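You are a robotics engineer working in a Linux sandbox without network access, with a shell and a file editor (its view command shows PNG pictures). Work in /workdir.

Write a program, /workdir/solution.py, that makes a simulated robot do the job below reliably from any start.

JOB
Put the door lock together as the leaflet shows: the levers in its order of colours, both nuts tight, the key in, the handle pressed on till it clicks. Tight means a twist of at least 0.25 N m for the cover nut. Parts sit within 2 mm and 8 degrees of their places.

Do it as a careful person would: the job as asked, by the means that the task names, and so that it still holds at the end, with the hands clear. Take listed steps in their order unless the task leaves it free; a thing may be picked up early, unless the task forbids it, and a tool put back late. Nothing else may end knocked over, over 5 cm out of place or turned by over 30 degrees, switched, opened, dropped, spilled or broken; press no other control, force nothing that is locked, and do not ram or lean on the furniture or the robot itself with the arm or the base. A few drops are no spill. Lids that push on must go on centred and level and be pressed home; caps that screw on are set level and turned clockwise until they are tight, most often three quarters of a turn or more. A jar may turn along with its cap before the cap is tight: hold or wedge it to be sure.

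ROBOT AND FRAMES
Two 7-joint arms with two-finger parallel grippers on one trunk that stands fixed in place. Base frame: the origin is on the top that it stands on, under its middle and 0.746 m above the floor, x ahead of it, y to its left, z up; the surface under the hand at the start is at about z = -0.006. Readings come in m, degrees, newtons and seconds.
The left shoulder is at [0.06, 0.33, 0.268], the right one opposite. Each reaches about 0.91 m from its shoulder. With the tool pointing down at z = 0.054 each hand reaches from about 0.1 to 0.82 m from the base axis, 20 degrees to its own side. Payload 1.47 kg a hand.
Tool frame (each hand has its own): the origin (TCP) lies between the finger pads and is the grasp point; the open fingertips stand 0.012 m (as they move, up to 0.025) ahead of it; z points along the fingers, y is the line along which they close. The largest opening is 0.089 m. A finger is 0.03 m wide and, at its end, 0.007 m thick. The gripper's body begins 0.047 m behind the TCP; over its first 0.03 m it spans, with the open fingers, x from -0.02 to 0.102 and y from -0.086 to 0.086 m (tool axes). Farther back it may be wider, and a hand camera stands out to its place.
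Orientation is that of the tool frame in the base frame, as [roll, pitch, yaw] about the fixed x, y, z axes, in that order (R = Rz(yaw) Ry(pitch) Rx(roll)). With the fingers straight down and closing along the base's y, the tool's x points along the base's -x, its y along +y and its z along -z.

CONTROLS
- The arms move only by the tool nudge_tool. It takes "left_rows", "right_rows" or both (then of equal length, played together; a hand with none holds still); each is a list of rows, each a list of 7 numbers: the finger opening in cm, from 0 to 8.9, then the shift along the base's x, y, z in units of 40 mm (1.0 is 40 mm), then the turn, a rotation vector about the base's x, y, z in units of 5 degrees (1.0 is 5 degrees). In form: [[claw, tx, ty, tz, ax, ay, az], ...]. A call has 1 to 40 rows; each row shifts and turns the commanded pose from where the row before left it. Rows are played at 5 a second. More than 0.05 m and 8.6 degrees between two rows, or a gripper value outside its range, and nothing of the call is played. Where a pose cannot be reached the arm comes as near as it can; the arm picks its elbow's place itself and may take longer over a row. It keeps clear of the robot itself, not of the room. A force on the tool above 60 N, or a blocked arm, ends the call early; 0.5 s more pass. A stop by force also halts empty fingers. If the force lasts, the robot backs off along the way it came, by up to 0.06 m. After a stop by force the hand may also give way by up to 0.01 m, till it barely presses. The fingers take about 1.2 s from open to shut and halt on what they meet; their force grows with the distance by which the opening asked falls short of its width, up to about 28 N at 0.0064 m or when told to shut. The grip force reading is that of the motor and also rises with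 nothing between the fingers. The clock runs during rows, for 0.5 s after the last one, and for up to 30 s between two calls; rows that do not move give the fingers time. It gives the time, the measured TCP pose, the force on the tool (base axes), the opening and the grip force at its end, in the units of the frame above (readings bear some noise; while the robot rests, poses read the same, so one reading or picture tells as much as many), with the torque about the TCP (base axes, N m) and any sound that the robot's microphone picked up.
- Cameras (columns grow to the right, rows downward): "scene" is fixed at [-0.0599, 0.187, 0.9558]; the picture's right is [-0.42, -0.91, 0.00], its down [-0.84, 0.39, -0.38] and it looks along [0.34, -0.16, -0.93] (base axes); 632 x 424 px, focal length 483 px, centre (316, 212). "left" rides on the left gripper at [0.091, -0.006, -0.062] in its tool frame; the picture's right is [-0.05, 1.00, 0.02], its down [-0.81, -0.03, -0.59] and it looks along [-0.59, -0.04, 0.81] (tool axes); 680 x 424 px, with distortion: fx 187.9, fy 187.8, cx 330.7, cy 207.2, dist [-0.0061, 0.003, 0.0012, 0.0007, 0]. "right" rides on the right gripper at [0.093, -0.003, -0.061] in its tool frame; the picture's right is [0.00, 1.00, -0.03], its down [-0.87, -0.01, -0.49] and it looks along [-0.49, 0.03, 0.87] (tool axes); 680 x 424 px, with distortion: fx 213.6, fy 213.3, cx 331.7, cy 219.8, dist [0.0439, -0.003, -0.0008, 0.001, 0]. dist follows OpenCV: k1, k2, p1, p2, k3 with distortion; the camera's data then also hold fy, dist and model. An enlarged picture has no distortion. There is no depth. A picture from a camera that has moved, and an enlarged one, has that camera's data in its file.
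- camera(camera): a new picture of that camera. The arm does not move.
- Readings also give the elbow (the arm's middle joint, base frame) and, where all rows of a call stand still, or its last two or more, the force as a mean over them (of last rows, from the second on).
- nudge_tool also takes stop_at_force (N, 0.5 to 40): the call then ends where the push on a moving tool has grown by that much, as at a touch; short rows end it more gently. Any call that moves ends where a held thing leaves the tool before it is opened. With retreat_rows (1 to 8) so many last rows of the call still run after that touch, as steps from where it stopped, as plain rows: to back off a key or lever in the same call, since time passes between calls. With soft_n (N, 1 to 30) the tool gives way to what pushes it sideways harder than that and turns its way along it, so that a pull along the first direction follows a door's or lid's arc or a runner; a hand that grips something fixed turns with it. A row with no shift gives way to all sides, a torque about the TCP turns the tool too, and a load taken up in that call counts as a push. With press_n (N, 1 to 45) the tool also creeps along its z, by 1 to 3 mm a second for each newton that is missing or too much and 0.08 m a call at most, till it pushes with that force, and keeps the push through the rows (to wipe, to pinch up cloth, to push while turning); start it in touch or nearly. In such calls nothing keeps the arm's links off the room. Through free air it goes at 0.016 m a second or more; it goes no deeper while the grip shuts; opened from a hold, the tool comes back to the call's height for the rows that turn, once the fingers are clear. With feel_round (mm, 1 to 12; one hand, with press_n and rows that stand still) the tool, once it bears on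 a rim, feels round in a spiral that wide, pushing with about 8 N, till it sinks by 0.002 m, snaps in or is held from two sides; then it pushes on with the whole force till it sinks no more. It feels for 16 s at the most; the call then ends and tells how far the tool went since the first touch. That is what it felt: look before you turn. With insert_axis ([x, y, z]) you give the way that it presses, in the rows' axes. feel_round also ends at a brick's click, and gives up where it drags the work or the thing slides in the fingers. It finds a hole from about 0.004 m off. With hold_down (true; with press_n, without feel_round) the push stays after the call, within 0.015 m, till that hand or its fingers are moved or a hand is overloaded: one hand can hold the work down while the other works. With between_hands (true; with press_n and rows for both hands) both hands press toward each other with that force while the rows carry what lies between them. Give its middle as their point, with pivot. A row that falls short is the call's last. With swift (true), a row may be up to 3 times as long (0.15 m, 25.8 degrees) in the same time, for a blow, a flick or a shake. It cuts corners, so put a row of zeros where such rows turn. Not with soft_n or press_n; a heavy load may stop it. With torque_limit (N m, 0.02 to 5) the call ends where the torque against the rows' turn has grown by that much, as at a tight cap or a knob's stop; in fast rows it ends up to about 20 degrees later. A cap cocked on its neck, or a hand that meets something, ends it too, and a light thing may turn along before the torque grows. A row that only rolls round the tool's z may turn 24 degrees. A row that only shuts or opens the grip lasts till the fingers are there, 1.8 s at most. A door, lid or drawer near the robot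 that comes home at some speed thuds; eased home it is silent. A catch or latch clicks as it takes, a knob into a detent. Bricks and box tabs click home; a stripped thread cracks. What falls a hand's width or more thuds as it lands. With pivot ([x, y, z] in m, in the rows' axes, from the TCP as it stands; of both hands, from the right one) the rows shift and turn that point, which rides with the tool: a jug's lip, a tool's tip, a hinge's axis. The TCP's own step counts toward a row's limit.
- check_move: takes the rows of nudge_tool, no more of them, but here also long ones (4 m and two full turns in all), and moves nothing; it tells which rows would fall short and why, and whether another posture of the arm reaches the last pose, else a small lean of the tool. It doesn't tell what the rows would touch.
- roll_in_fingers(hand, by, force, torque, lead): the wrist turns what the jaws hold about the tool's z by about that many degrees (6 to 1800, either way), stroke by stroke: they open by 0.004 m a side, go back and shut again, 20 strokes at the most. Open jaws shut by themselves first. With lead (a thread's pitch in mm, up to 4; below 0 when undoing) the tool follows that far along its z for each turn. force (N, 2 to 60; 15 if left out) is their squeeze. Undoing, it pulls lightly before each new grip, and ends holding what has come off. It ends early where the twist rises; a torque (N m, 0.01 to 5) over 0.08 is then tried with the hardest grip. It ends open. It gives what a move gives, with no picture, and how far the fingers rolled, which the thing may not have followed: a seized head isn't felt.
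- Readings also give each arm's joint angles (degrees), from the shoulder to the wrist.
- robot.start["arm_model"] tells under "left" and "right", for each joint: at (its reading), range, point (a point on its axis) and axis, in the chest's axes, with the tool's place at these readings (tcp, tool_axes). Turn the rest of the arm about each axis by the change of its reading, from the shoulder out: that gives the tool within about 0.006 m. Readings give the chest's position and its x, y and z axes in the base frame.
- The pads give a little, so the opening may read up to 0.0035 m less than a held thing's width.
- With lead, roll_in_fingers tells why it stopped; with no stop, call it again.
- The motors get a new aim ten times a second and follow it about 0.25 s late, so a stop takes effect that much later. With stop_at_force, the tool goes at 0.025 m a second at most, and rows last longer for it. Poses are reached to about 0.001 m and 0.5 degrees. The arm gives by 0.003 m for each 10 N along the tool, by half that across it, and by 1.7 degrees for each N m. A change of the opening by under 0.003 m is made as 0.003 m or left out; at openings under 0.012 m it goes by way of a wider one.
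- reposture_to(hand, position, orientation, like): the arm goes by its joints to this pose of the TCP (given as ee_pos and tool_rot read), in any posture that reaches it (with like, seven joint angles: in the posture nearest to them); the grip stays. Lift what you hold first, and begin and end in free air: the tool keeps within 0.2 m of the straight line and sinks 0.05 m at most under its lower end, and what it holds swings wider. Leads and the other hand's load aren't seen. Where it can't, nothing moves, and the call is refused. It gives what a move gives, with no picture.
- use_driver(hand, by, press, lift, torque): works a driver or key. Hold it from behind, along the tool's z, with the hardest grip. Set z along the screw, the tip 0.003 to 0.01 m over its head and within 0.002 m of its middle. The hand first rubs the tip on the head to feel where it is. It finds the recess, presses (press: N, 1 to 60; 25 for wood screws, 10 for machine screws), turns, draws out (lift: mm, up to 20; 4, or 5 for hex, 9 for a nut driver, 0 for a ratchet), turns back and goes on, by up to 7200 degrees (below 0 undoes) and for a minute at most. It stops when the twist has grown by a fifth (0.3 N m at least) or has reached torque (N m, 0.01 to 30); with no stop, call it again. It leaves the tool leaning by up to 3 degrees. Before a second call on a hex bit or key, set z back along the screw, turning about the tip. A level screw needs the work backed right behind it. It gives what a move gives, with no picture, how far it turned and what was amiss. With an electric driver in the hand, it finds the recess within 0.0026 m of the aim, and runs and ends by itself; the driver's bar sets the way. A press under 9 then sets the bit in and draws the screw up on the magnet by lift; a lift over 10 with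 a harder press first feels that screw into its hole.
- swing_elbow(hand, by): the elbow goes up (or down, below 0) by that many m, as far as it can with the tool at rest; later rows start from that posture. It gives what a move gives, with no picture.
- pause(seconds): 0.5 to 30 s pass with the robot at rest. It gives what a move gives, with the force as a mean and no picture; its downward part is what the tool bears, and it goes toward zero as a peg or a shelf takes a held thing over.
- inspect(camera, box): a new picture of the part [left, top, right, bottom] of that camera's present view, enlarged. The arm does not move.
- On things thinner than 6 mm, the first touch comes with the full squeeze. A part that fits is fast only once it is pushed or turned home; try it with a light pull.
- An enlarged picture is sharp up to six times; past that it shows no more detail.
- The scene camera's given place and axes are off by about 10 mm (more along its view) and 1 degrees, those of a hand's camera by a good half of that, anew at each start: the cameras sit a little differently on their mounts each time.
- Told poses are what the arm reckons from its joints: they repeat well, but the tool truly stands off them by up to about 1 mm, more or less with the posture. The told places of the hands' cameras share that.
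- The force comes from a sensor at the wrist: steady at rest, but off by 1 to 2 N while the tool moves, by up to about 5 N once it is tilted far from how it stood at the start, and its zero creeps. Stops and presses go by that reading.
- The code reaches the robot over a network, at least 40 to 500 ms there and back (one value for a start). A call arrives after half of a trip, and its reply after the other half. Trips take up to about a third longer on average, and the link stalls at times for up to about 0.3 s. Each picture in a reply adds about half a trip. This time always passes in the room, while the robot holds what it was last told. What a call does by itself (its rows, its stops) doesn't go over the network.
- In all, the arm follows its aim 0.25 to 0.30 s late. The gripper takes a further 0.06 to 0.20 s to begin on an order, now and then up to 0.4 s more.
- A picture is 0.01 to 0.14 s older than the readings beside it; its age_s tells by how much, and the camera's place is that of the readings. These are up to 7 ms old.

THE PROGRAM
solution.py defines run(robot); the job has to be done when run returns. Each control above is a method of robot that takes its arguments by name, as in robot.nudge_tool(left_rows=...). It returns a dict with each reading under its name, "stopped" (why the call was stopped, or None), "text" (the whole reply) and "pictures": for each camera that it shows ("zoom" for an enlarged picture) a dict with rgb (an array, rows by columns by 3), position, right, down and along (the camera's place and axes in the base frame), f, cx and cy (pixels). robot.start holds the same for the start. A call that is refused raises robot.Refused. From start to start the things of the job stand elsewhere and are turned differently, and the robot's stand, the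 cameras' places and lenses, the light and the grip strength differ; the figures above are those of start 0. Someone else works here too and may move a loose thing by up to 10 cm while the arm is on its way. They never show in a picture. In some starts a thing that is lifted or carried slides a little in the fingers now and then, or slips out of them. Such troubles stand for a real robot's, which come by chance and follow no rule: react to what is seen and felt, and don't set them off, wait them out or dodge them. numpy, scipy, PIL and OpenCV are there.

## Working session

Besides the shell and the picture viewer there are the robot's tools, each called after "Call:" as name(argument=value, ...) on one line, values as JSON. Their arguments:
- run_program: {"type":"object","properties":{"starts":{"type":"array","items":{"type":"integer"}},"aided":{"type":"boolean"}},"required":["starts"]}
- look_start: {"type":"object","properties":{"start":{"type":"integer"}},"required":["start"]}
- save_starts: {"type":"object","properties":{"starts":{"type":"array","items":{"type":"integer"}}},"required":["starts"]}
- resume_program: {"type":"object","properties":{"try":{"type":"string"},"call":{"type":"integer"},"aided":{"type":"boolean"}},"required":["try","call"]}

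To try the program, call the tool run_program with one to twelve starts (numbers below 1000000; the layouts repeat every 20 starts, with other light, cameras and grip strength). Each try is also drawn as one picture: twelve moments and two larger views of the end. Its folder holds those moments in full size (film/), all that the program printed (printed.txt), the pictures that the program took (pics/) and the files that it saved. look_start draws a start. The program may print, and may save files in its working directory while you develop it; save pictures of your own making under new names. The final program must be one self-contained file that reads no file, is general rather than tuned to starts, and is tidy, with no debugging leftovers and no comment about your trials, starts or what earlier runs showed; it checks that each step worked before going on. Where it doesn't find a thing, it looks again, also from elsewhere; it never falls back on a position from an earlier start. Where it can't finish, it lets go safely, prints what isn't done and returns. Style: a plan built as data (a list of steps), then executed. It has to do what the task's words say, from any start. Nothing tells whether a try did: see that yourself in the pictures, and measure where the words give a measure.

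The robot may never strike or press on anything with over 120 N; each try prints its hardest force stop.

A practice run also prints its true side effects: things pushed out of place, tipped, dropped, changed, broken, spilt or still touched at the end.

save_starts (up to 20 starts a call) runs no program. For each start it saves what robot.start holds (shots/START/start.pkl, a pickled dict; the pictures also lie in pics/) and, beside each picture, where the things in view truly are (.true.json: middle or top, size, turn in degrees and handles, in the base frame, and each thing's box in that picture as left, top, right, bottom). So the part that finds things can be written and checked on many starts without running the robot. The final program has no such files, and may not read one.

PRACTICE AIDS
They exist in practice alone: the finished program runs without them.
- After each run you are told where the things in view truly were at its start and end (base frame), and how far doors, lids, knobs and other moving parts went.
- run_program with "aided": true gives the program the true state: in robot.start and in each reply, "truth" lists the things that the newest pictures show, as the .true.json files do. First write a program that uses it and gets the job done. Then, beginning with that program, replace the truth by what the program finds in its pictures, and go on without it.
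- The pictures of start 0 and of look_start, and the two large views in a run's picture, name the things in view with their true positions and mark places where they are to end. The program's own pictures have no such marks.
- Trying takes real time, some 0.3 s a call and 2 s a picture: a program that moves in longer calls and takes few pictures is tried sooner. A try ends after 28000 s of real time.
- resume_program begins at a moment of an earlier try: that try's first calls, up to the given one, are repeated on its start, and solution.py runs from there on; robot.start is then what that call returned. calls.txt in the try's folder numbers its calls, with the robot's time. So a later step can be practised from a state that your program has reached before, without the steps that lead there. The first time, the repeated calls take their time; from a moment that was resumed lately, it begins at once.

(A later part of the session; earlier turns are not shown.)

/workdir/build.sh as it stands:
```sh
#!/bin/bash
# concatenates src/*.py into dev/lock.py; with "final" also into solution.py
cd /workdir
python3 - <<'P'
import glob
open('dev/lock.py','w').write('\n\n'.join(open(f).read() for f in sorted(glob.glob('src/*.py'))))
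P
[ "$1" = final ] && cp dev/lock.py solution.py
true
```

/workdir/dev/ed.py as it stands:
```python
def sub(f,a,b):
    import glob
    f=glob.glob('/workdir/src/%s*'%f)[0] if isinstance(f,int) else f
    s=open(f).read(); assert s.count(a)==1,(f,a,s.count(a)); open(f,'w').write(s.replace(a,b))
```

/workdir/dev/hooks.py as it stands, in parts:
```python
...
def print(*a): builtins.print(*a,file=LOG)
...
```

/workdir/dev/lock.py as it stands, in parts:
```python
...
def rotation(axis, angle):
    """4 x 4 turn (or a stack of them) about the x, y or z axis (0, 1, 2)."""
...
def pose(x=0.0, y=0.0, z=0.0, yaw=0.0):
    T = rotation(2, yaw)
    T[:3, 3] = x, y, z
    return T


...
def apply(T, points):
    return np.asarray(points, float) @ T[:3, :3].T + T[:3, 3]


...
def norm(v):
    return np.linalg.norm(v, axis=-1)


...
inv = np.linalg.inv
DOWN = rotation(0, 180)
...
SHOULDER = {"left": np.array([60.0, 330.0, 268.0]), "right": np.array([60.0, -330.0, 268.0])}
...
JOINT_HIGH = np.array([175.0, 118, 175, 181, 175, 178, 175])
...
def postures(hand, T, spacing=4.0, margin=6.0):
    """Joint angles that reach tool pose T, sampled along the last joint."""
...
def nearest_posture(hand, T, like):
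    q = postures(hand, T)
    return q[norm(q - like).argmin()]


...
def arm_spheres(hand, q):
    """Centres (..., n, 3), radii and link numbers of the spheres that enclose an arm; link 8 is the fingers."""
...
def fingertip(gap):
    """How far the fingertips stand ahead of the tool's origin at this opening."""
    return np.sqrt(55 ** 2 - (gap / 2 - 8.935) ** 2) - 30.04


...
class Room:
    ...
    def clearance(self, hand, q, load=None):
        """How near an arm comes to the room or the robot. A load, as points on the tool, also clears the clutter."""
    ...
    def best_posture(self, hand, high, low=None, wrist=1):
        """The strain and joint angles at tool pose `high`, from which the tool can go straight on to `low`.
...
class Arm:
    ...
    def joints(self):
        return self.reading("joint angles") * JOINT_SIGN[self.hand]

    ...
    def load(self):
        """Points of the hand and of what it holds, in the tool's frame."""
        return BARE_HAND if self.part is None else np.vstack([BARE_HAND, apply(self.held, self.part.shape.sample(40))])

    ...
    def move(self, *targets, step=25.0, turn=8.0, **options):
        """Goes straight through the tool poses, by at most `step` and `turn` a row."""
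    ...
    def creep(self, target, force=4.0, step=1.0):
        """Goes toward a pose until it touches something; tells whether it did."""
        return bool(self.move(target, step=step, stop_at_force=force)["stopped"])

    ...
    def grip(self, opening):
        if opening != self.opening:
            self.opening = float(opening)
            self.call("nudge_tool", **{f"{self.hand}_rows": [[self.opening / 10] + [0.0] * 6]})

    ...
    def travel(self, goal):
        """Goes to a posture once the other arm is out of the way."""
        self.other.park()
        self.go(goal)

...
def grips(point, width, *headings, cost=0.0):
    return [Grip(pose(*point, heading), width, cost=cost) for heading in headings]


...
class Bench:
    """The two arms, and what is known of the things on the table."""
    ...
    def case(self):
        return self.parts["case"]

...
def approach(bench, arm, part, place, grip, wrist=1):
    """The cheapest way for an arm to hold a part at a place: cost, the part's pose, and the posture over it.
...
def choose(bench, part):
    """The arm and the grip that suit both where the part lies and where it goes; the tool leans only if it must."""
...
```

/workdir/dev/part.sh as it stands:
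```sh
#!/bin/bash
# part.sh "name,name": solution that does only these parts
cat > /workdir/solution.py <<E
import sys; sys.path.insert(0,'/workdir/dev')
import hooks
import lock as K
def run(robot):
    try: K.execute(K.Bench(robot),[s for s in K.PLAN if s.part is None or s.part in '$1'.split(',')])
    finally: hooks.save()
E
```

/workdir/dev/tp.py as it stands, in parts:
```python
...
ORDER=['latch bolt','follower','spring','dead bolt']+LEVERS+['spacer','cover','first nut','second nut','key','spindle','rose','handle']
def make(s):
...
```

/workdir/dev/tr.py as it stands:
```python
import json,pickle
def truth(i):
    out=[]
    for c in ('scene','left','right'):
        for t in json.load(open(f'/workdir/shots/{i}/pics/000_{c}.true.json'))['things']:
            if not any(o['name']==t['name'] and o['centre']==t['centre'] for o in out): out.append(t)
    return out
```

```bash
cd /workdir/dev && export OMP_NUM_THREADS=1 && python - <<'E'
from ed import sub
sub(55,'''        if miss > 20 and not options:
            raise''','''        if miss > 20 and not options:
            self.room.refused[self.hand].append(self.joints)
            raise''')
E
cd .. && ./build.sh && cd dev && cat > t15.py <<'E'
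from tp import *
b=make(35);P=b.parts['follower']
for k in range(8):
    try: arm,grip,place,q=choose(b,P)
    except Defeat as e: print(e);break
    low=place@grip.tool;ql=nearest_posture(arm.hand,low,q)
    print(arm.hand,grip.lean,q.round(),ql.round(),'cl',b.room.clearance(arm.hand,q).round(),b.room.clearance(arm.hand,ql).round(),approach(b,arm,P,place,grip,q[5])[0].round(),'toolz az',np.degrees(np.arctan2(-low[1,2],-low[0,2])).round())
    b.room.refused[arm.hand].append(q)
# probe posture
ax=pose(60,330,0,-48)
tool=lambda d,z,lean=30,roll=0: ax@pose(d,0,z)@rotation(1,lean)@pose(yaw=roll)@DOWN@pose(z=-fingertip(25))
b.room.refused['left']=[]
for lean,roll in((30,0),(45,180)):
  c,q=b.room.best_posture('left',tool(180,130,lean,roll),tool(170,40,lean,roll));print(c,q.round())
  for d,z in((140,10),(110,10),(88,10),(88,60),(88,120)):
    Q=postures('left',tool(d,z,lean,roll));i=norm(Q-q).argsort()[:1];q=Q[i[0]];print(d,z,q.round(),b.room.clearance('left',q).round())
E
python t15.py
```

```text
left 28 [-111.  -89.   57.  166.   35.  114.  -56.] [-106.  -86.   85.  173.   63.  104.  -52.] cl 13.0 11.0 14.0 toolz az -49.0
left 28 [-94. -69.  44. 168.  25. 101. -36.] [-102.  -68.   78.  175.   56.   89.  -44.] cl 13.0 11.0 15.0 toolz az -49.0
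left 28 [-137. -103.   60.  165.   39.  129.  -56.] [-123. -100.   88.  173.   70.  121.  -44.] cl 10.0 8.0 20.0 toolz az -79.0
left -45 [-66. -67.  65. 165.  20.  96. 120.] [-78. -56.  93. 168.  41.  76. 124.] cl 6.0 7.0 23.0 toolz az 11.0
left -45 [-50. -48.  46. 166.   7.  90. 140.] [-66. -20.  65. 171.   4.  61. 156.] cl 6.0 7.0 23.0 toolz az 11.0
left -45 [-76. -91.  75. 163.  31. 107. 100.] [-76. -85. 100. 165.  56.  97. 108.] cl 6.0 7.0 23.0 toolz az 11.0
left -45 [ 119.   59. -121.  166.   15.   93.  128.] [102.  45. -91. 170.  32.  70. 132.] cl 6.0 7.0 24.0 toolz az 11.0
left -45 [-129.   60.  122.  162.  -34.  111. -156.] [-116.   52.   92.  166.  -53.   93. -152.] cl 6.0 7.0 25.0 toolz az 11.0
0.7386674244866671 [-48. -23.   0. 152.   0.  81.   0.]
140 10 [-48. -10.   0. 166.   0.  54.   0.] 36.0
110 10 [-48. -16.   0. 172.   0.  54.   0.] 36.0
88 10 [-93. -33.  59. 175.  32.  62. -24.] 16.0
88 60 [-86. -46.  46. 173.  26.  78. -24.] 17.0
88 120 [-83. -54.  35. 167.  18.  92. -24.] 18.0
2.557718391157911 [-137.  -57.   81.  138.   30.  105.  136.]
140 10 [-139.  -66.  100.  148.   49.   93.  132.] 19.0
110 10 [-134.  -64.   99.  154.   50.   92.  132.] 19.0
88 10 [-129.  -64.   98.  158.   50.   91.  132.] 9.0
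88 60 [-124.  -65.   85.  158.   41.   98.  132.] 9.0
88 120 [-120.  -65.   72.  156.   30.  106.  132.] 9.0
```

```bash
cd /workdir && dev/part.sh follower
```

```text
(no output)
```

Call:
run_program(starts=[75], aided=true)

```text
start 75: the program ran to its end; ended at 162 s after 121 calls; force stops 0; side effects: none; picture: runs/040_start75/film.png
truly, at the start (base frame, m): lock case middle [0.268, -0.041, 0.012], turned -99.0 degrees; red lock lever middle [0.245, 0.143, 0.009], turned -93.0 degrees; yellow lock lever middle [0.406, 0.144, 0.009], turned -89.0 degrees; green lock lever middle [0.301, 0.143, 0.009], turned -94.0 degrees; blue lock lever middle [0.353, 0.144, 0.009], turned -93.0 degrees; latch bolt middle [0.444, -0.048, 0.002], turned 87.0 degrees; dead bolt middle [0.365, -0.066, 0.002], turned 93.0 degrees; brass follower middle [0.126, 0.266, 0.004], turned -79.0 degrees; nylon spacer middle [0.268, 0.31, -0.005], turned -117.0 degrees; handle rose middle [0.354, 0.29, -0.004], turned -34.0 degrees; lock cover middle [0.282, -0.224, 0.014], turned 71.0 degrees; square spindle middle [0.405, -0.161, 0.024], turned 160.0 degrees; door key middle [0.399, -0.213, 0.032], turned -97.0 degrees; coil spring middle [0.412, -0.277, 0.019], turned 79.0 degrees; cover nut middle [0.386, 0.372, 0.002], turned 122.0 degrees; cover nut middle [0.448, 0.292, 0.002], turned 92.0 degrees
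truly, at the end (base frame, m): lock case middle [0.268, -0.041, 0.012], turned -99.0 degrees; red lock lever middle [0.245, 0.143, 0.009], turned -93.0 degrees; yellow lock lever middle [0.406, 0.144, 0.009], turned -89.0 degrees; green lock lever middle [0.301, 0.143, 0.009], turned -94.0 degrees; blue lock lever middle [0.353, 0.144, 0.009], turned -93.0 degrees; latch bolt middle [0.444, -0.048, 0.002], turned 87.0 degrees; dead bolt middle [0.365, -0.066, 0.002], turned 93.0 degrees; brass follower middle [0.126, 0.266, 0.004], turned -79.0 degrees; nylon spacer middle [0.268, 0.31, -0.005], turned -117.0 degrees; handle rose middle [0.354, 0.29, -0.004], turned -34.0 degrees; lock cover middle [0.282, -0.224, 0.014], turned 71.0 degrees; square spindle middle [0.405, -0.161, 0.024], turned 160.0 degrees; door key middle [0.399, -0.213, 0.032], turned -97.0 degrees; coil spring middle [0.412, -0.277, 0.019], turned 79.0 degrees; cover nut middle [0.386, 0.372, 0.002], turned 122.0 degrees; cover nut middle [0.448, 0.292, 0.002], turned 92.0 degrees
```

```bash
cd /workdir && cut -c1-220 runs/040*/log.txt | sed -n '/set_in follower/,$p' | grep -v " fit" | head -70
```

```text
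== set_in follower call 54 cpu 43
   choose left [ 0.  0. 20.  0.  0. 30.] lean 28 at [119. 265.  -8.   0.   0. -80.]
   #55 t94 l repos [119.7 264.4 144.3] g88.8 F [-0.1 -0.9 -0.2] [-111.  -90.   57.  166.   35.  114.  -56.] cl13  
   #57 t96 l nudge [119.8 264.2 144.4] g28.7 F [-0.1 -0.7 -0.4]  
   #58 t98 l nudge [120.4 264.  109.9] g28.7 F [ 0.1 -0.4  0.1]  left hand out of reach, approached as far as the arm can: row 2 (row 2: the arm would meet the robot's body; short by 0.008 m and 0.0 degrees)
PRINT Setback: the left hand did not get there: out of reach.
   #59 t99 l nudge [120.1 264.3 121.8] g28.7 F [ 0.2 -0.5 -0.3]  
   choose left [ 0.  0. 20.  0.  0. 30.] lean 28 at [120. 265.  -8.  -0.  -0. -79.]
   #60 t102 l repos [170.8 295.3 150.6] g28.7 F [ 0.  -0.5 -0.7] [-107.  -90.   62.  158.   40.  123.  -52.] cl30  
   #61 REFUSED the robot refused reposture_to: it found no way there; nothing moved
   #62 t103 l repos [145.8 278.7 154.1] g28.7 F [ 0.9 -0.2 -0.6] [-105.  -85.   56.  163.   35.  116.  -50.] cl17  
   #63 REFUSED the robot refused reposture_to: it found no way there; nothing moved
   #64 t105 l nudge [124.6 266.  146.6] g28.7 F [ 0.5 -0.6 -0.3]  left hand out of reach, approached as far as the arm can: row 2 (row 2: the arm would meet the robot's body; short by 0.005 m and 0.0 degrees)
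   #66 t107 l nudge [124.2 265.9 111.5] g28.7 F [ 0.2 -0.4 -0.7]  left hand out of reach, approached as far as the arm can: row 2 (row 2: the arm would meet the robot's body; short by 0.008 m and 0.0 degrees)
PRINT Setback: the left hand did not get there: out of reach.
   #67 t108 l nudge [124.  265.8 121.8] g28.7 F [ 0.  -0.5  0. ]  
   choose left [ 0.  0. 16.  0.  0.  0.] lean 28 at [120. 264.  -8.  -0.  -0. -79.]
   #68 REFUSED the robot refused reposture_to: it found no way there; nothing moved
   #69 REFUSED the robot refused reposture_to: it found no way there; nothing moved
   #70 t111 l nudge [122.3 266.  126.8] g28.7 F [ 0.3 -0.5 -0.3]  left hand out of reach, approached as far as the arm can: row 1 (row 1: the arm would meet the robot's body; short by 0.004 m and 2.0 degrees)
   #71 REFUSED the robot refused reposture_to: it found no way there; nothing moved
   #72 t113 l nudge [122.1 265.8 128.9] g28.7 F [-0.1 -0.7 -0.3]  left hand out of reach, approached as far as the arm can: row 1 (row 1: the arm would meet the robot's body; short by 0.004 m and 4.0 degrees)
PRINT Setback: the left arm does not get into its posture.
   choose left [ 0.  0. 16.  0.  0.  0.] lean 28 at [120. 264.  -8.  -0.  -0. -79.]
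   #73 REFUSED the robot refused reposture_to: it found no way there; nothing moved
   #74 REFUSED the robot refused reposture_to: it found no way there; nothing moved
   #75 t116 l nudge [122.  266.  128.8] g28.7 F [ 0.2 -0.7 -0.5]  left hand out of reach, approached as far as the arm can: row 1 (row 1: the arm would meet the robot's body; short by 0.003 m and 6.0 degrees)
   #77 t117 l nudge [122.  266.  128.8] g28.7 F [ 0.  -0.6 -0.4]  left hand out of reach, approached as far as the arm can: row 1 (row 1: the arm would meet the robot's body; short by 0.017 m and 6.0 degrees)
PRINT Setback: the left hand did not get there: out of reach.
   choose left [  0.   0.  20.  -0.  -0. -90.] lean -45 at [119. 264.  -8.  -0.  -0. -79.]
   #78 t121 l repos [195.8 232.  214.7] g28.7 F [ 0.  -0.3 -0.5] [-80. -69.  32. 158.  24.  95. -25.] cl78  
   #79 REFUSED the robot refused reposture_to: it found no way there; nothing moved
   #80 t122 l repos [187.7 243.9 194.4] g28.7 F [ 0.1 -0.6 -0.5] [-74. -66.  37. 160.  21.  94.   7.] cl55  
   #81 t124 l repos [176.4 253.6 177.7] g28.7 F [-0.2 -0.1  0.1] [-76. -69.  46. 161.  23.  96.  31.] cl33  
   #82 t126 l repos [162.1 260.8 162.6] g28.7 F [ 0.  -0.4 -0.3] [-70. -66.  50. 162.  20.  95.  64.] cl18  
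   #83 t127 l repos [145.8 264.9 151.9] g28.7 F [ 0.6 -0.6 -0.2] [-68. -66.  57. 164.  20.  95.  93.] cl13  
   #84 REFUSED the robot refused reposture_to: it found no way there; nothing moved
   #85 t129 l nudge [136.3 265.7 147.5] g28.7 F [ 0.4 -0.4  0. ]  left hand out of reach, approached as far as the arm can: row 3 (row 3: the arm would meet the robot's body; short by 0.005 m and 7.0 degrees)
   #87 t130 l nudge [136.4 265.8 147.6] g28.7 F [ 0.2 -0.5 -0.3]  left hand out of reach, approached as far as the arm can: row 1 (row 1: the arm would meet the robot's body; short by 0.021 m and 0.0 degrees)
PRINT Setback: the left hand did not get there: out of reach.
   choose left [  0.   0.  20.  -0.  -0. -90.] lean -45 at [117. 265.  -8.  -0.  -0. -80.]
   #88 REFUSED the robot refused reposture_to: it found no way there; nothing moved
   #89 REFUSED the robot refused reposture_to: it found no way there; nothing moved
   #90 t134 l nudge [136.4 265.8 147.6] g28.7 F [ 0.1 -0.5 -0.2]  left hand out of reach, approached as far as the arm can: row 1 (row 1: the arm would meet the robot's body; short by 0.006 m and 7.0 degrees)
   #91 REFUSED the robot refused reposture_to: it found no way there; nothing moved
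   #92 t135 l nudge [136.4 265.8 147.6] g28.7 F [ 0.  -0.5 -0.2]  left hand out of reach, approached as far as the arm can: row 1 (row 1: the arm would meet the robot's body; short by 0.008 m and 8.0 degrees)
PRINT Setback: the left arm does not get into its posture.
   choose left [  0.   0.  20.  -0.  -0. -90.] lean -45 at [117. 265.  -8.  -0.  -0. -80.]
   #93 REFUSED the robot refused reposture_to: it found no way there; nothing moved
   #94 REFUSED the robot refused reposture_to: it found no way there; nothing moved
   #95 t138 l nudge [136.4 265.8 147.6] g28.7 F [ 0.2 -0.6 -0.1]  left hand out of reach, approached as far as the arm can: row 1 (row 1: the arm would meet the robot's body; short by 0.006 m and 7.0 degrees)
   #96 REFUSED the robot refused reposture_to: it found no way there; nothing moved
   #97 t140 l nudge [136.4 265.8 147.6] g28.7 F [ 0.3 -0.4 -0.3]  left hand out of reach, approached as far as the arm can: row 1 (row 1: the arm would meet the robot's body; short by 0.007 m and 8.0 degrees)
   #99 t141 l nudge [136.4 265.8 147.6] g28.7 F [ 0.2 -0.5 -0.1]  left hand out of reach, approached as far as the arm can: row 1 (row 1: the arm would meet the robot's body; short by 0.022 m and 4.0 degrees)
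PRINT Setback: the left hand did not get there: out of reach.
   choose left [  0.   0.  20.  -0.  -0. -90.] lean -45 at [118. 265.  -8.  -0.  -0. -80.]
   #100 REFUSED the robot refused reposture_to: it found no way there; nothing moved
   #101 REFUSED the robot refused reposture_to: it found no way there; nothing moved
   #102 t144 l nudge [136.4 265.8 147.6] g28.7 F [ 0.1 -0.5  0. ]  left hand out of reach, approached as far as the arm can: row 1 (row 1: the arm would meet the robot's body; short by 0.006 m and 7.0 degrees)
   #103 REFUSED the robot refused reposture_to: it found no way there; nothing moved
   #104 t146 l nudge [136.4 265.8 147.6] g28.7 F [ 0.1 -0.5  0. ]  left hand out of reach, approached as far as the arm can: row 1 (row 1: the arm would meet the robot's body; short by 0.007 m and 8.0 degrees)
   #106 t147 l nudge [136.4 265.8 147.6] g28.7 F [ 0.  -0.6  0. ]  left hand out of reach, approached as far as the arm can: row 1 (row 1: the arm would meet the robot's body; short by 0.022 m and 4.0 degrees)
PRINT Setback: the left hand did not get there: out of reach.
   choose left [  0.   0.  20.  -0.  -0. -90.] lean -45 at [118. 265.  -8.  -0.  -0. -80.]
   #107 REFUSED the robot refused reposture_to: it found no way there; nothing moved
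   #108 REFUSED the robot refused reposture_to: it found no way there; nothing moved
   #109 t150 l nudge [136.4 265.8 147.6] g28.7 F [ 0.  -0.4 -0.2]  left hand out of reach, approached as far as the arm can: row 1 (row 1: the arm would meet the robot's body; short by 0.006 m and 7.0 degrees)
   #110 REFUSED the robot refused reposture_to: it found no way there; nothing moved
   #111 t152 l nudge [136.4 265.8 147.6] g28.7 F [ 0.1 -0.7 -0.1]  left hand out of reach, approached as far as the arm can: row 1 (row 1: the arm would meet the robot's body; short by 0.007 m and 8.0 degrees)
   #113 t153 l nudge [136.4 265.8 147.6] g28.7 F [-0.1 -0.4  0. ]  left hand out of reach, approached as far as the arm can: row 1 (row 1: the arm would meet the robot's body; short by 0.022 m and 4.0 degrees)
```

```bash
cd /workdir/dev && export OMP_NUM_THREADS=1 && cat > t15.py <<'E'
from tp import *
import pickle
st=pickle.load(open(glob.glob('../shots/*/start.pkl')[0],'rb'));print([j['range'] for j in st['arm_model']['left']['joints']] if 'joints' in st['arm_model']['left'] else st['arm_model']['left'].keys())
b=make(35);P=b.parts['follower']
JOINT_HIGH[3]=186
for k in range(4):
    try: arm,grip,place,q=choose(b,P)
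    except Defeat as e: print(e);break
    low=place@grip.tool;ql=nearest_posture(arm.hand,low,q)
    print(arm.hand,grip.lean,q.round(),ql.round(1),'cl',b.room.clearance(arm.hand,q).round(),b.room.clearance(arm.hand,ql).round(),approach(b,arm,P,place,grip,q[5])[0].round(),'toolz az',np.degrees(np.arctan2(-low[1,2],-low[0,2])).round())
    b.room.refused[arm.hand].append(q)
ax=pose(60,330,0,-48)
tool=lambda d,z,lean=30,roll=0: ax@pose(d,0,z)@rotation(1,lean)@pose(yaw=roll)@DOWN@pose(z=-fingertip(25))
b.room.refused['left']=[]
for lean,roll in((30,0),(20,0)):
  c,q=b.room.best_posture('left',tool(180,130,lean,roll),tool(170,40,lean,roll));print(c,q.round())
  for d,z in((140,10),(110,10),(88,10),(81,10),(66,30),(88,60),(88,120)):
    Q=postures('left',tool(d,z,lean,roll),margin=-10);i=norm(Q-q).argsort()[:1];q=Q[i[0]];print(d,z,q.round(1),b.room.clearance('left',q).round())
D=load('040',75)
for v in D['views'][36:]:
    q=v['q']['left'];c,r,l=arm_spheres('left',q);G=norm(c[:,None]-c)-r[:,None]-r
    out=[]
    for a in range(9):
        for bb in range(a+2,9):
            if (l==a).any() and (l==bb).any() and (a,bb) not in((0,2),(1,3),(2,4),(3,5),(4,7),(5,7),(5,8),(4,8)):
                g=G[l==a][:,l==bb].min()
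                if g<40: out.append('%d-%d:%.0f'%(a,bb,g))
    print(q.round(),*out)
E
python t15.py
```

```text
dict_keys(['at', 'range', 'point', 'axis', 'slides', 'tcp', 'tool_axes'])
left 28 [-49. -53.   0. 170.   0.  91.   0.] [-49.  -31.    0.4 179.8   0.4  59.2   0. ] cl 13.0 11.0 12.0 toolz az -49.0
left 28 [-27. -56. -22. 170. -12.  93.  16.] [-29.5 -33.3 -27.  179.4 -16.5  60.9  12. ] cl 13.0 11.0 12.0 toolz az -49.0
left 28 [-71. -56.  22. 170.  12.  93. -16.] [-68.5 -33.4  27.7 179.4  17.2  61.  -12. ] cl 13.0 11.0 12.0 toolz az -49.0
left 28 [-90. -66.  41. 169.  23.  99. -32.] [-89.6 -44.7  58.  177.6  38.1  69.8 -28. ] cl 13.0 11.0 13.0 toolz az -49.0
0.5203359305866939 [-48. -23.   0. 152.   0.  81.   0.]
140 10 [-48.   -9.9   0.  166.2   0.   53.7   0. ] 36.0
110 10 [-48.  -16.1   0.  172.    0.   54.2   0. ] 36.0
88 10 [-48.  -21.4   0.  176.2   0.   55.3   0. ] 16.0
81 10 [-48.  -23.3   0.  177.5   0.   55.8   0. ] 13.0
66 30 [-48.  -35.    0.  179.7   0.   65.3   0. ] 6.0
88 60 [-48.  -35.7   0.  173.8   0.   71.9   0. ] 17.0
88 120 [-48.  -45.7   0.  167.9   0.   87.8   0. ] 18.0
0.9162205351129042 [-48. -35.   0. 159.   0.  76.   0.]
140 10 [-48.  -23.1   0.  175.3   0.   47.8   0. ] 53.0
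110 10 [-75.7 -37.9  41.1 179.8  30.1  56.4 -20. ] 30.0
88 10 [-93.4 -78.4  78.5 179.7  64.4  92.8 -44. ] 14.0
81 10 [ -94.3 -106.9   90.3  179.1   74.2  120.1  -52. ] -23.0
66 30 [-133.8   26.3   98.7  165.   150.8  -43.8 -136. ] 4.0
88 60 [-138.8   30.7  105.1  160.5  151.6  -52.6 -136. ] 15.0
88 120 [-148.5   41.   121.6  158.1  155.1  -67.5 -132. ] 16.0Traceback (most recent call last):
  File "/workdir/dev/t15.py", line 19, in <module>
    D=load('040',75)
  File "/workdir/dev/ld.py", line 8, in load
    f=glob.glob('/workdir/runs/%03d_start%s/views.pkl'%(n,s or '*'))[0]; return pickle.load(open(f,'rb'))
                ~~~~~~~~~~~~~~~~~~~~~~~~~~~~~~~~~~~~~~^~~~~~~~~~~~~
TypeError: %d format: a real number is required, not str
```

```bash
cd /workdir/dev && export OMP_NUM_THREADS=1 && cat > t16.py <<'E'
from tp import *
import pickle
st=pickle.load(open(glob.glob('../shots/*/start.pkl')[0],'rb'));print(st['arm_model']['left']['range'])
D=load(40,75)
for v in D['views'][36:]:
    q=v['q']['left'];c,r,l=arm_spheres('left',q);G=norm(c[:,None]-c)-r[:,None]-r
    out=[]
    for a in range(9):
        for bb in range(a+2,9):
            if (l==a).any() and (l==bb).any() and (a,bb) not in((0,2),(1,3),(2,4),(3,5),(4,7),(5,7),(5,8),(4,8)):
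                g=G[l==a][:,l==bb].min()
                if g<40: out.append('%d-%d:%.0f'%(a,bb,g))
    print(q.round(),*out)
E
python t16.py
```

```text
[[-175.0, 175.0], [-116.0, 118.0], [-175.0, 175.0], [-3.0, 181.0], [-175.0, 175.0], [-95.0, 178.0], [-175.0, 175.0]]
[-111.  -90.   57.  166.   35.  114.  -56.] 0-8:25
[-107.  -84.   55.  166.   33.  111.  -51.] 0-8:28
[-87. -63.  40. 171.  25.  95. -26.] 0-8:23
[-68. -70.  63. 165.  22.  97. 104.] 0-7:36 0-8:21
[-68. -70.  62. 165.  22.  97. 104.] 0-7:36 0-8:21
[-68. -70.  62. 165.  22.  97. 104.] 0-7:36 0-8:21
[-68. -70.  62. 165.  22.  97. 104.] 0-7:36 0-8:21
[-68. -70.  62. 165.  22.  97. 104.] 0-7:36 0-8:21
```

```bash
cd /workdir && cat > solution.py <<'E'
import sys; sys.path.insert(0,'/workdir/dev')
import hooks
from lock import *
import lock as K
import re
hooks.STATE['verbose']=False
def run(robot):
    b=Bench(robot);L,R=b.arms
    def test(arm,base,az,lean,roll,zs,gap=28):
        ax=pose(*SHOULDER[base][:2],0,az)
        tool=lambda d,z: ax@pose(d,0,z)@rotation(1,lean)@pose(yaw=roll)@DOWN@pose(z=-fingertip(gap))
        c,q=b.room.best_posture(arm.hand,tool(180,130),tool(170,40))
        if c==np.inf: return hooks.print('skip',arm.hand,base,az,lean,roll)
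        try: arm.travel(q);arm.grip(gap)
        except Setback as e: return hooks.print(e)
        hooks.print(arm.hand,az,'lean',lean,'roll',roll,'gap',gap)
        for z in zs:
            arm.move(tool(130,z))
            r=arm.move(tool(72,z),step=3,stop_at_force=4)
            hooks.print('  ',z,apply(inv(ax)@arm.tool,(0,0,fingertip(gap))).round(),arm.joints.round(),r['stopped'],re.findall(r'\(row.*?\)',r['text']))
            arm.aim=arm.tool
            arm.move(tool(130,z))
        arm.move(tool(180,130))
    test(L,'left',-48,30,0,(130,100,70,45,20))
    test(L,'left',-48,45,180,(130,100,70,45,20))
    test(R,'left',-48,30,0,(130,100,70,45,20))
E
```

```text
(no output)
```

Call:
run_program(starts=[22], aided=true)

```text
start 22: the program crashed; ended at 30 s after 15 calls; force stops 1, the hardest at 75 N; side effects: pack case is still touched; picture: runs/041_start22/film.png
truly, at the start (base frame, m): lock case middle [0.248, -0.436, 0.02], turned -108.0 degrees; red lock lever middle [0.251, -0.197, 0.017], turned 102.0 degrees; yellow lock lever middle [0.372, -0.221, 0.017], turned 69.0 degrees; green lock lever middle [0.309, -0.21, 0.017], turned 79.0 degrees; blue lock lever middle [0.191, -0.193, 0.017], turned 78.0 degrees; latch bolt middle [0.345, -0.453, 0.009], turned -107.0 degrees; dead bolt middle [0.425, -0.469, 0.01], turned -92.0 degrees; brass follower middle [0.428, -0.271, 0.012], turned 164.0 degrees; nylon spacer middle [0.282, -0.133, 0.002], turned -109.0 degrees; handle rose middle [0.334, -0.116, 0.004], turned -85.0 degrees; lock cover middle [0.176, -0.666, 0.023], turned 49.0 degrees; square spindle middle [0.38, -0.597, 0.032], turned 85.0 degrees; door key middle [0.377, -0.65, 0.04], turned -93.0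 degrees; coil spring middle [0.373, -0.713, 0.027], turned -93.0 degrees; cover nut middle [0.409, -0.128, 0.009], turned 138.0 degrees; cover nut middle [0.203, -0.067, 0.009], turned 115.0 degrees
truly, at the end (base frame, m): lock case middle [0.248, -0.436, 0.02], turned -108.0 degrees; red lock lever middle [0.251, -0.197, 0.017], turned 102.0 degrees; yellow lock lever middle [0.372, -0.221, 0.017], turned 69.0 degrees; green lock lever middle [0.309, -0.21, 0.017], turned 79.0 degrees; blue lock lever middle [0.191, -0.193, 0.017], turned 78.0 degrees; latch bolt middle [0.345, -0.453, 0.009], turned -107.0 degrees; dead bolt middle [0.425, -0.469, 0.01], turned -92.0 degrees; brass follower middle [0.428, -0.271, 0.012], turned 164.0 degrees; nylon spacer middle [0.282, -0.133, 0.002], turned -109.0 degrees; handle rose middle [0.334, -0.116, 0.004], turned -85.0 degrees; lock cover middle [0.176, -0.666, 0.023], turned 49.0 degrees; square spindle middle [0.38, -0.597, 0.032], turned 85.0 degrees; door key middle [0.377, -0.65, 0.04], turned -93.0 degrees; coil spring middle [0.373, -0.713, 0.027], turned -93.0 degrees; cover nut middle [0.409, -0.128, 0.009], turned 138.0 degrees; cover nut middle [0.203, -0.067, 0.009], turned 115.0 degrees
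Traceback (most recent call last):
  File "solution.py", line 24, in run
    test(L,'left',-48,30,0,(130,100,70,45,20))
    ~~~~^^^^^^^^^^^^^^^^^^^^^^^^^^^^^^^^^^^^^^
  File "solution.py", line 18, in test
    arm.move(tool(130,z))
    ~~~~~~~~^^^^^^^^^^^^^
  File "/workdir/dev/hooks.py", line 35, in move
    r=_move(self,*t,**k)
  File "/workdir/dev/lock.py", line 927, in move
    raise Setback(f"the {self.hand} hand did not get there: {reply['stopped'] or 'out of reach'}")
lock.Setback: the left hand did not get there: stopped in row 2 (left hand): the force on the tool passed its limit at 75 N (the readings are from after the stop); the commanded pose is now the measured one
```

```bash
cd /workdir && cut -c1-220 runs/041*/log.txt
```

```text
left -48 lean 30 roll 0 gap 28
   130 [ 81.   1. 129.] [-47. -49.  -0. 168.  -0.  91.   1.] None []
   100 [ 80.   1. 100.] [-48. -46.  -0. 172.  -0.  84.   0.] None []
   70 [92.  1. 70.] [-47. -36.  -1. 172.  -0.  74.   1.] None []
   #15 t30 l nudge [158.2 221.4  86.4] g28.5 F [-0.6  0.5  1.7]  stops so far: 1, the hardest at 75 N stopped in row 2 (left hand): the force on the tool passed its limit at 75 N (the readings are from after the stop); t
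```

```bash
cd /workdir/dev && export OMP_NUM_THREADS=1
grep -n "def draw_follower" -A12 ../src/35_drawings.py; grep -n "def draw_nut" -A8 ../src/35_drawings.py; sed -n 1,13p ../src/35_drawings.py; cat > t16.py <<'E'
from tp import *
for s in range(20,40):
    b=make(s);o=[]
    for n in ORDER:
        P=b.parts[n]
        if P.lost: continue
        d=min(norm((P.place@g.frame)[:2,3]-S[:2]) for S in SHOULDER.values() for g in P.grips[:1])
        if d<150: o.append('%s %.0f'%(n,d))
    print(s,'case %.0f'%min(norm(b.case.place[:2,3]-S[:2]) for S in SHOULDER.values()),*o)
E
python t16.py; python tp.py $(seq 20 39)
```

```text
68:def draw_follower():
69-    return (turned([(9.16, 0), (9.16, 23.68), (8.23, 24.75)]) + marking(rectangle(-4.15, 4.15, -4.15, 4.15), 24.75)
70-            + box(-3.78, 3.78, 8.5, 25.1, 6.2, 12.45, 1.0).weighted(2))
71-
72-
73-def draw_spring():
74-    turns = np.linspace(0, 10, 420)
75-    x = np.interp(turns, (0, 1.2, 8.8, 10), (-12.85, -11.73, 11.73, 12.85))
76-    coil = tube(np.c_[x, 4.8 * np.cos(2 * np.pi * turns), 4.8 * np.sin(2 * np.pi * turns)], 0.85)
77-    return coil + solid([disc(4.0)], -12, 12).moved(rotation(1, 90))
78-
79-
80-def draw_lever():
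101:def draw_nut():
102-    return turned([(11.45, 7.8), (11.45, 18.2), (11.2, 19.0), (3.78, 19.0), (3.15, 18.4), (3.15, 7.8)])
103-
104-
105-def draw_key():
106-    bow = prism(disc(12.13, n=60), -2.3, 2.3, radius=1.1) + rod((0, 0, -1.8), (0, 0, 1.8), 12.13).weighted(3)
107-    shank = rod((0, 0, 0), (0, 0, 48), 2.86) + solid([disc(2.8)], 0, 48)
108-    return bow.moved(pose(z=61.2) @ rotation(1, 90)) + shank + box(-1.5, 1.5, -11.25, -2, 5, 17.5, 0.3)
109-
# ---------------------------------------------------------------- the hand and the lock's parts, at nominal size

FLOOR, RIM, LID = 2.73, 24.57, 27.5
HUB, PIVOT, KEYWAY = (-50.23, 7.74), (-9.57, -11.64), (17.5, -34.3)
STUDS = (-17.32, 23.23), (55.32, -37.83)
STUMP = (-21.23, 0.0)
LEVER_THICKNESS = 2.75
THREAD, PITCH = 6.3, 1.0
STAND_TOP, HANDLE_TOP, SPRING_RADIUS = 20.7, 53.65, 5.65
LEAFLET_SLOPE = rotation(0, 60)
LEAFLET_LABELS = (103.6, 240.3), (173.9, 240.3), (-178.6, 147.9), (-108.4, 147.9)


20 case 368 spacer 94 second nut 116
21 case 400
22 case 216
23 case 383
24 case 409 first nut 119
25 case 379
26 case 356 spacer 116
27 case 192
28 case 172
29 case 348
30 case 346 follower 141
31 case 272
32 case 329 follower 128 first lever 149
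33 case 362
34 case 328
35 case 356 follower 88
36 case 190 cover 142
37 case 385
38 case 289 follower 109 fourth lever 150
39 case 350
20 16s 56 moves spar:rL15 10+2(l20) covr:rL-20 7+3(l20) sect:lL-45 6+1(l20)
21 11s 42 moves sprg:l11+3(l-2) covr:lL15 4+1(l20)
22 10s 39 moves keyy:rL-20 1+4(l20)
23 11s 45 moves sprg:l10+3(l-2) covr:rL15 6+0(l20)
24 13s 56 moves latt:l11+3(l20) sprg:lL-20 1+4(l2) covr:lL15 7+1(l20) firt:r10+0(l20)
25 12s 52 moves folr:rL-20 4+1(l20) sprg:l11+3(l-3)
26 13s 62 moves spar:rL15 4+2(l20) covr:lL15 9+0(l20)
27 14s 52 moves firr:r4+13(l20) covr:r1+12(l20) sect:lL-20 0+3(l20) keyy:rL-45 5+2(l11)
28 23s 68 moves folr:l1+13(l19) firr:l6+18(l20) secr:l0+15(l18) thir:l0+15(l20) four:l0+15(l20) spar:r1+16(l20) covr:rL28 1+5(l20) sect:rL15 1+5(l20) keyy:rL-45 1+3(l9) spie:rL-20 1+4(l19)
29 11s 45 moves
30 11s 41 moves folr:lL-45 5+2(l20)
31 10s 52 moves
32 12s 45 moves folr:lL-45 7+4(l20) firr:lL15 5+4(l17)
33 12s 50 moves folr:lL28 4+2(l20)
34 11s 39 moves covr:l11+0(l20) sect:l11+0(l20)
35 12s 43 moves folr:lL28 14+6(l20) sprg:l17+2(l-3)
36 15s 65 moves firr:r2+12(l15) secr:rL-45 6+8(l15) four:r9+10(l20) covr:rL28 2+4(l20) sect:lL-20 1+2(l20) keyy:rL-45 3+2(l11)
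37 11s 45 moves
38 13s 55 moves folr:lL-45 10+3(l20) four:lL-20 8+4(l20)
39 11s 50 moves firr:rL28 3+6(l12)
```

```bash
cd /workdir && python - <<'E'
s=open('solution.py').read()
s=s[:s.index("    test(L,'left',-48,30,0")].replace("tool(72,z)","tool(74,z)").replace("""re.findall(r'\\(row.*?\\)',r['text'])""","r['text'][:60] if 'reach' in r['text'] else ''")
s+="""    test(L,'left',-10,45,180,(20,8,60))
    test(L,'left',-10,55,180,(20,60))
    test(L,'left',-10,30,0,(20,60))
    test(R,'left',-85,45,180,(20,8,60))
"""
open('solution.py','w').write(s)
E
```

```text
(no output)
```

Call:
run_program(starts=[75], aided=true)

```text
start 75: the program crashed; ended at 15 s after 9 calls; force stops 1, the hardest at 74 N; side effects: pack case is still touched; picture: runs/042_start75/film.png
truly, at the start (base frame, m): lock case middle [0.268, -0.041, 0.012], turned -99.0 degrees; red lock lever middle [0.245, 0.143, 0.009], turned -93.0 degrees; yellow lock lever middle [0.406, 0.144, 0.009], turned -89.0 degrees; green lock lever middle [0.301, 0.143, 0.009], turned -94.0 degrees; blue lock lever middle [0.353, 0.144, 0.009], turned -93.0 degrees; latch bolt middle [0.444, -0.048, 0.002], turned 87.0 degrees; dead bolt middle [0.365, -0.066, 0.002], turned 93.0 degrees; brass follower middle [0.126, 0.266, 0.004], turned -79.0 degrees; nylon spacer middle [0.268, 0.31, -0.005], turned -117.0 degrees; handle rose middle [0.354, 0.29, -0.004], turned -34.0 degrees; lock cover middle [0.282, -0.224, 0.014], turned 71.0 degrees; square spindle middle [0.405, -0.161, 0.024], turned 160.0 degrees; door key middle [0.399, -0.213, 0.032], turned -97.0 degrees; coil spring middle [0.412, -0.277, 0.019], turned 79.0 degrees; cover nut middle [0.386, 0.372, 0.002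], turned 122.0 degrees; cover nut middle [0.448, 0.292, 0.002], turned 92.0 degrees
truly, at the end (base frame, m): lock case middle [0.268, -0.041, 0.012], turned -99.0 degrees; red lock lever middle [0.245, 0.143, 0.009], turned -93.0 degrees; yellow lock lever middle [0.406, 0.144, 0.009], turned -89.0 degrees; green lock lever middle [0.301, 0.143, 0.009], turned -94.0 degrees; blue lock lever middle [0.353, 0.144, 0.009], turned -93.0 degrees; latch bolt middle [0.444, -0.048, 0.002], turned 87.0 degrees; dead bolt middle [0.365, -0.066, 0.002], turned 93.0 degrees; brass follower middle [0.126, 0.266, 0.004], turned -79.0 degrees; nylon spacer middle [0.268, 0.31, -0.005], turned -117.0 degrees; handle rose middle [0.354, 0.29, -0.004], turned -34.0 degrees; lock cover middle [0.282, -0.224, 0.014], turned 71.0 degrees; square spindle middle [0.405, -0.161, 0.024], turned 160.0 degrees; door key middle [0.399, -0.213, 0.032], turned -97.0 degrees; coil spring middle [0.412, -0.277, 0.019], turned 79.0 degrees; cover nut middle [0.386, 0.372, 0.002], turned 122.0 degrees; cover nut middle [0.448, 0.292, 0.002], turned 92.0 degrees
Traceback (most recent call last):
  File "solution.py", line 24, in run
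    test(L,'left',-10,45,180,(20,8,60))
    ~~~~^^^^^^^^^^^^^^^^^^^^^^^^^^^^^^^
  File "solution.py", line 18, in test
    arm.move(tool(130,z))
    ~~~~~~~~^^^^^^^^^^^^^
  File "/workdir/dev/hooks.py", line 35, in move
    r=_move(self,*t,**k)
  File "/workdir/dev/lock.py", line 927, in move
    raise Setback(f"the {self.hand} hand did not get there: {reply['stopped'] or 'out of reach'}")
lock.Setback: the left hand did not get there: stopped in row 5 (left hand): the force on the tool passed its limit at 74 N (the readings are from after the stop); the commanded pose is now the measured one
```

```bash
cd /workdir && cut -c1-220 runs/042*/log.txt
```

```text
left -10 lean 45 roll 180 gap 28
   #9 t15 l nudge [217.4 301.4  60.6] g27.7 F [ 0.1 -0.9  5.4]  stops so far: 1, the hardest at 74 N stopped in row 5 (left hand): the force on the tool passed its limit at 74 N (the readings are from after the stop); th
```

```bash
cd /workdir && ls runs/042_start75/film | head -20
```

```text
00_0s.png
01_0s.png
02_6s.png
03_6s.png
04_6s.png
05_6s.png
06_11s.png
07_11s.png
08_11s.png
09_11s.png
10_15s.png
11_15s.png
```

View /workdir/runs/042_start75/film.png

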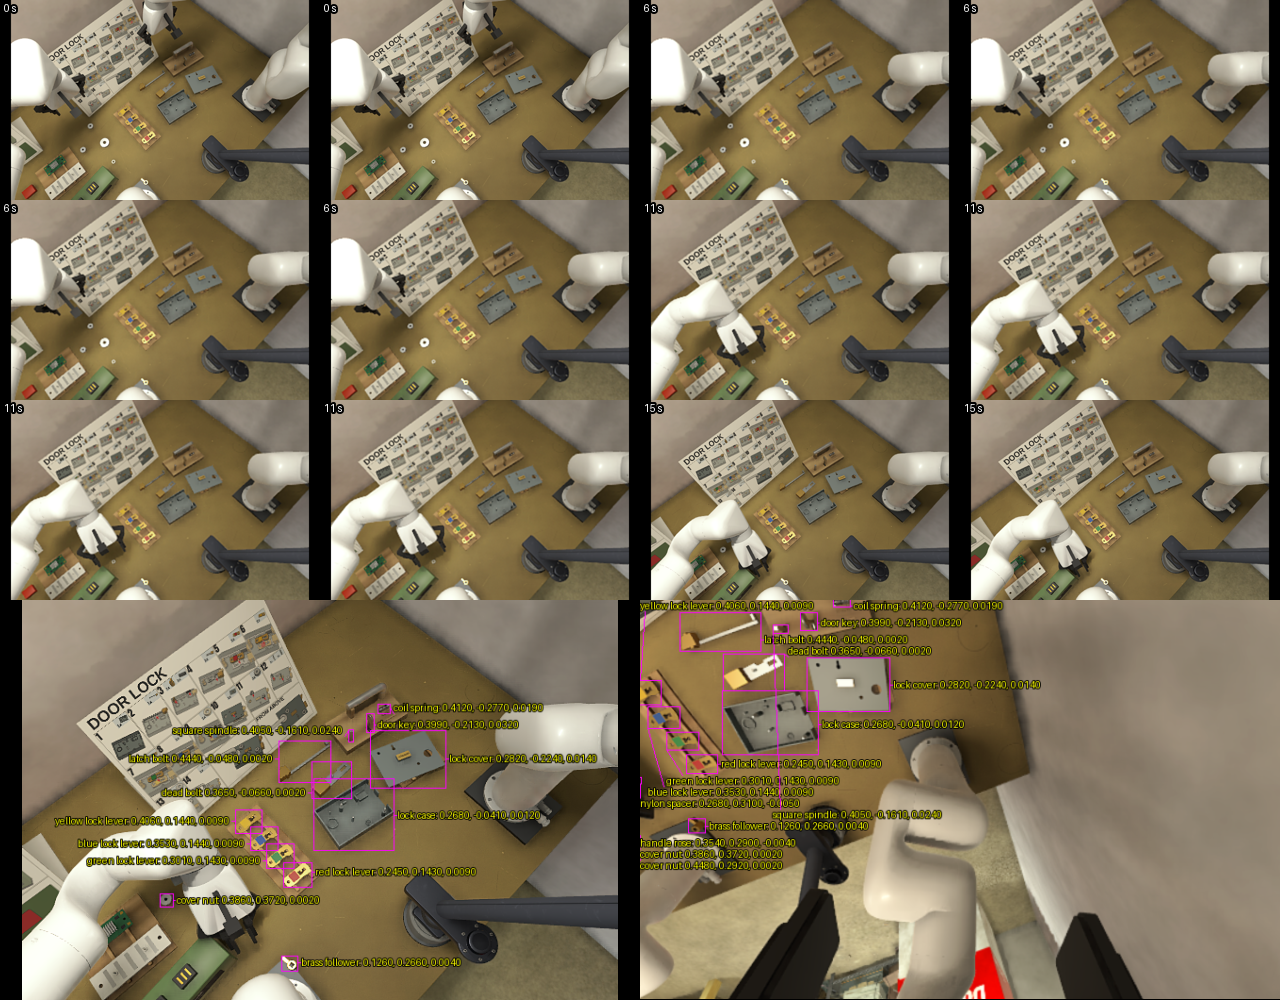

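```bash
cd /workdir && python - <<'E'
s=open('solution.py').read()
s=s[:s.index("    test(L,'left',-10,45")].replace("            arm.move(tool(130,z))\n            r=","            if arm.creep(tool(130,z),4,5): hooks.print('touch');break\n            r=")
s+="""    test(L,'left',-48,45,180,(20,12,60))
    test(L,'left',-48,55,180,(20,60))
    test(L,'left',-48,30,0,(20,8,45))
    test(R,'left',-48,45,180,(20,12,60))
"""
open('solution.py','w').write(s)
E
cd dev; python -c "
from tr import *
for s in (1,9,17,5): print(s,[(t['name'][:8],round(t['centre'][0]*1000),round(t['centre'][1]*1000)) for t in truth(s) if t['centre'][0]<.26 and t['centre'][1]>.08])"
```

```text
1 [('brass fo', 170, 148)]
9 [('green lo', 198, 210), ('brass fo', 230, 282)]
17 [('red lock', 192, 245), ('yellow l', 242, 242)]
5 [('red lock', 219, 184), ('blue loc', 166, 152), ('brass fo', 215, 376)]
```

Call:
run_program(starts=[34], aided=true)

```text
start 34: the program ran to its end; ended at 138 s after 52 calls; force stops 0; side effects: none; picture: runs/043_start34/film.png
truly, at the start (base frame, m): lock case middle [0.275, -0.082, 0.01], turned -64.0 degrees; red lock lever middle [0.317, 0.125, 0.008], turned -76.0 degrees; yellow lock lever middle [0.214, 0.09, 0.008], turned -70.0 degrees; green lock lever middle [0.372, 0.143, 0.008], turned -71.0 degrees; blue lock lever middle [0.266, 0.107, 0.008], turned -71.0 degrees; latch bolt middle [0.393, -0.078, 0.0], turned -96.0 degrees; dead bolt middle [0.463, -0.03, 0.001], turned -91.0 degrees; brass follower middle [0.378, 0.033, 0.003], turned 27.0 degrees; nylon spacer middle [0.364, 0.222, -0.006], turned -113.0 degrees; handle rose middle [0.294, 0.262, -0.005], turned -53.0 degrees; lock cover middle [0.234, -0.36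, 0.014], turned -111.0 degrees; square spindle middle [0.363, -0.226, 0.022], turned -150.0 degrees; door key middle [0.378, -0.277, 0.031], turned -74.0 degrees; coil spring middle [0.396, -0.336, 0.017], turned 102.0 degrees; cover nut middle [0.535, 0.147, 0.0], turned 119.0 degrees; cover nut middle [0.113, 0.157, 0.0], turned 109.0 degrees
truly, at the end (base frame, m): lock case middle [0.275, -0.082, 0.01], turned -64.0 degrees; red lock lever middle [0.317, 0.125, 0.008], turned -76.0 degrees; yellow lock lever middle [0.214, 0.09, 0.008], turned -70.0 degrees; green lock lever middle [0.372, 0.143, 0.008], turned -71.0 degrees; blue lock lever middle [0.266, 0.107, 0.008], turned -71.0 degrees; latch bolt middle [0.393, -0.078, 0.0], turned -96.0 degrees; dead bolt middle [0.463, -0.03, 0.001], turned -91.0 degrees; brass follower middle [0.378, 0.033, 0.003], turned 27.0 degrees; nylon spacer middle [0.364, 0.222, -0.006], turned -113.0 degrees; handle rose middle [0.294, 0.262, -0.005], turned -53.0 degrees; lock cover middle [0.234, -0.36, 0.014], turned -111.0 degrees; square spindle middle [0.363, -0.226, 0.022], turned -150.0 degrees; door key middle [0.378, -0.277, 0.031], turned -74.0 degrees; cover nut middle [0.535, 0.147, 0.0], turned 119.0 degrees; cover nut middle [0.113, 0.157, 0.0], turned 109.0 degrees; door handle middle [0.422, -0.29, 0.038], turned -71.0 degrees
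```

```bash
cd /workdir && cut -c1-220 runs/043*/log.txt
```

```text
left -48 lean 45 roll 180 gap 28
   20 [86.  1. 20.] [-128.  -57.   95.  159.   46.   88.  136.] None 
   12 [79. -1. 12.] [-128.  -58.   97.  160.   48.   87.  135.] None 
   60 [90. -0. 60.] [-123.  -59.   84.  158.   39.   95.  135.] None 
left -48 lean 55 roll 180 gap 28
   20 [87.  1. 20.] [-129.   40.   71.  153.  -32.   81. -148.] None 
   60 [88. -1. 59.] [-139.   37.   85.  154.  -26.   87. -150.] None 
left -48 lean 30 roll 0 gap 28
   20 [88.  1. 20.] [-47. -24.  -1. 176.  -0.  59.   0.] None 
   8 [82. -1.  8.] [-47. -23.  -2. 178.  -1.  55.   0.] None 
   45 [92.  0. 45.] [-48. -30.  -0. 174.  -0.  66.   0.] None 
right -48 lean 45 roll 180 gap 28
   20 [87.  1. 20.] [  34.   42.   46.  117.   52.   15. -114.] None 
   12 [79. -1. 12.] [  36.   44.   46.  117.   53.   13. -116.] None 
   60 [91.  0. 60.] [  34.   35.   45.  119.   52.   20. -110.] None 
```

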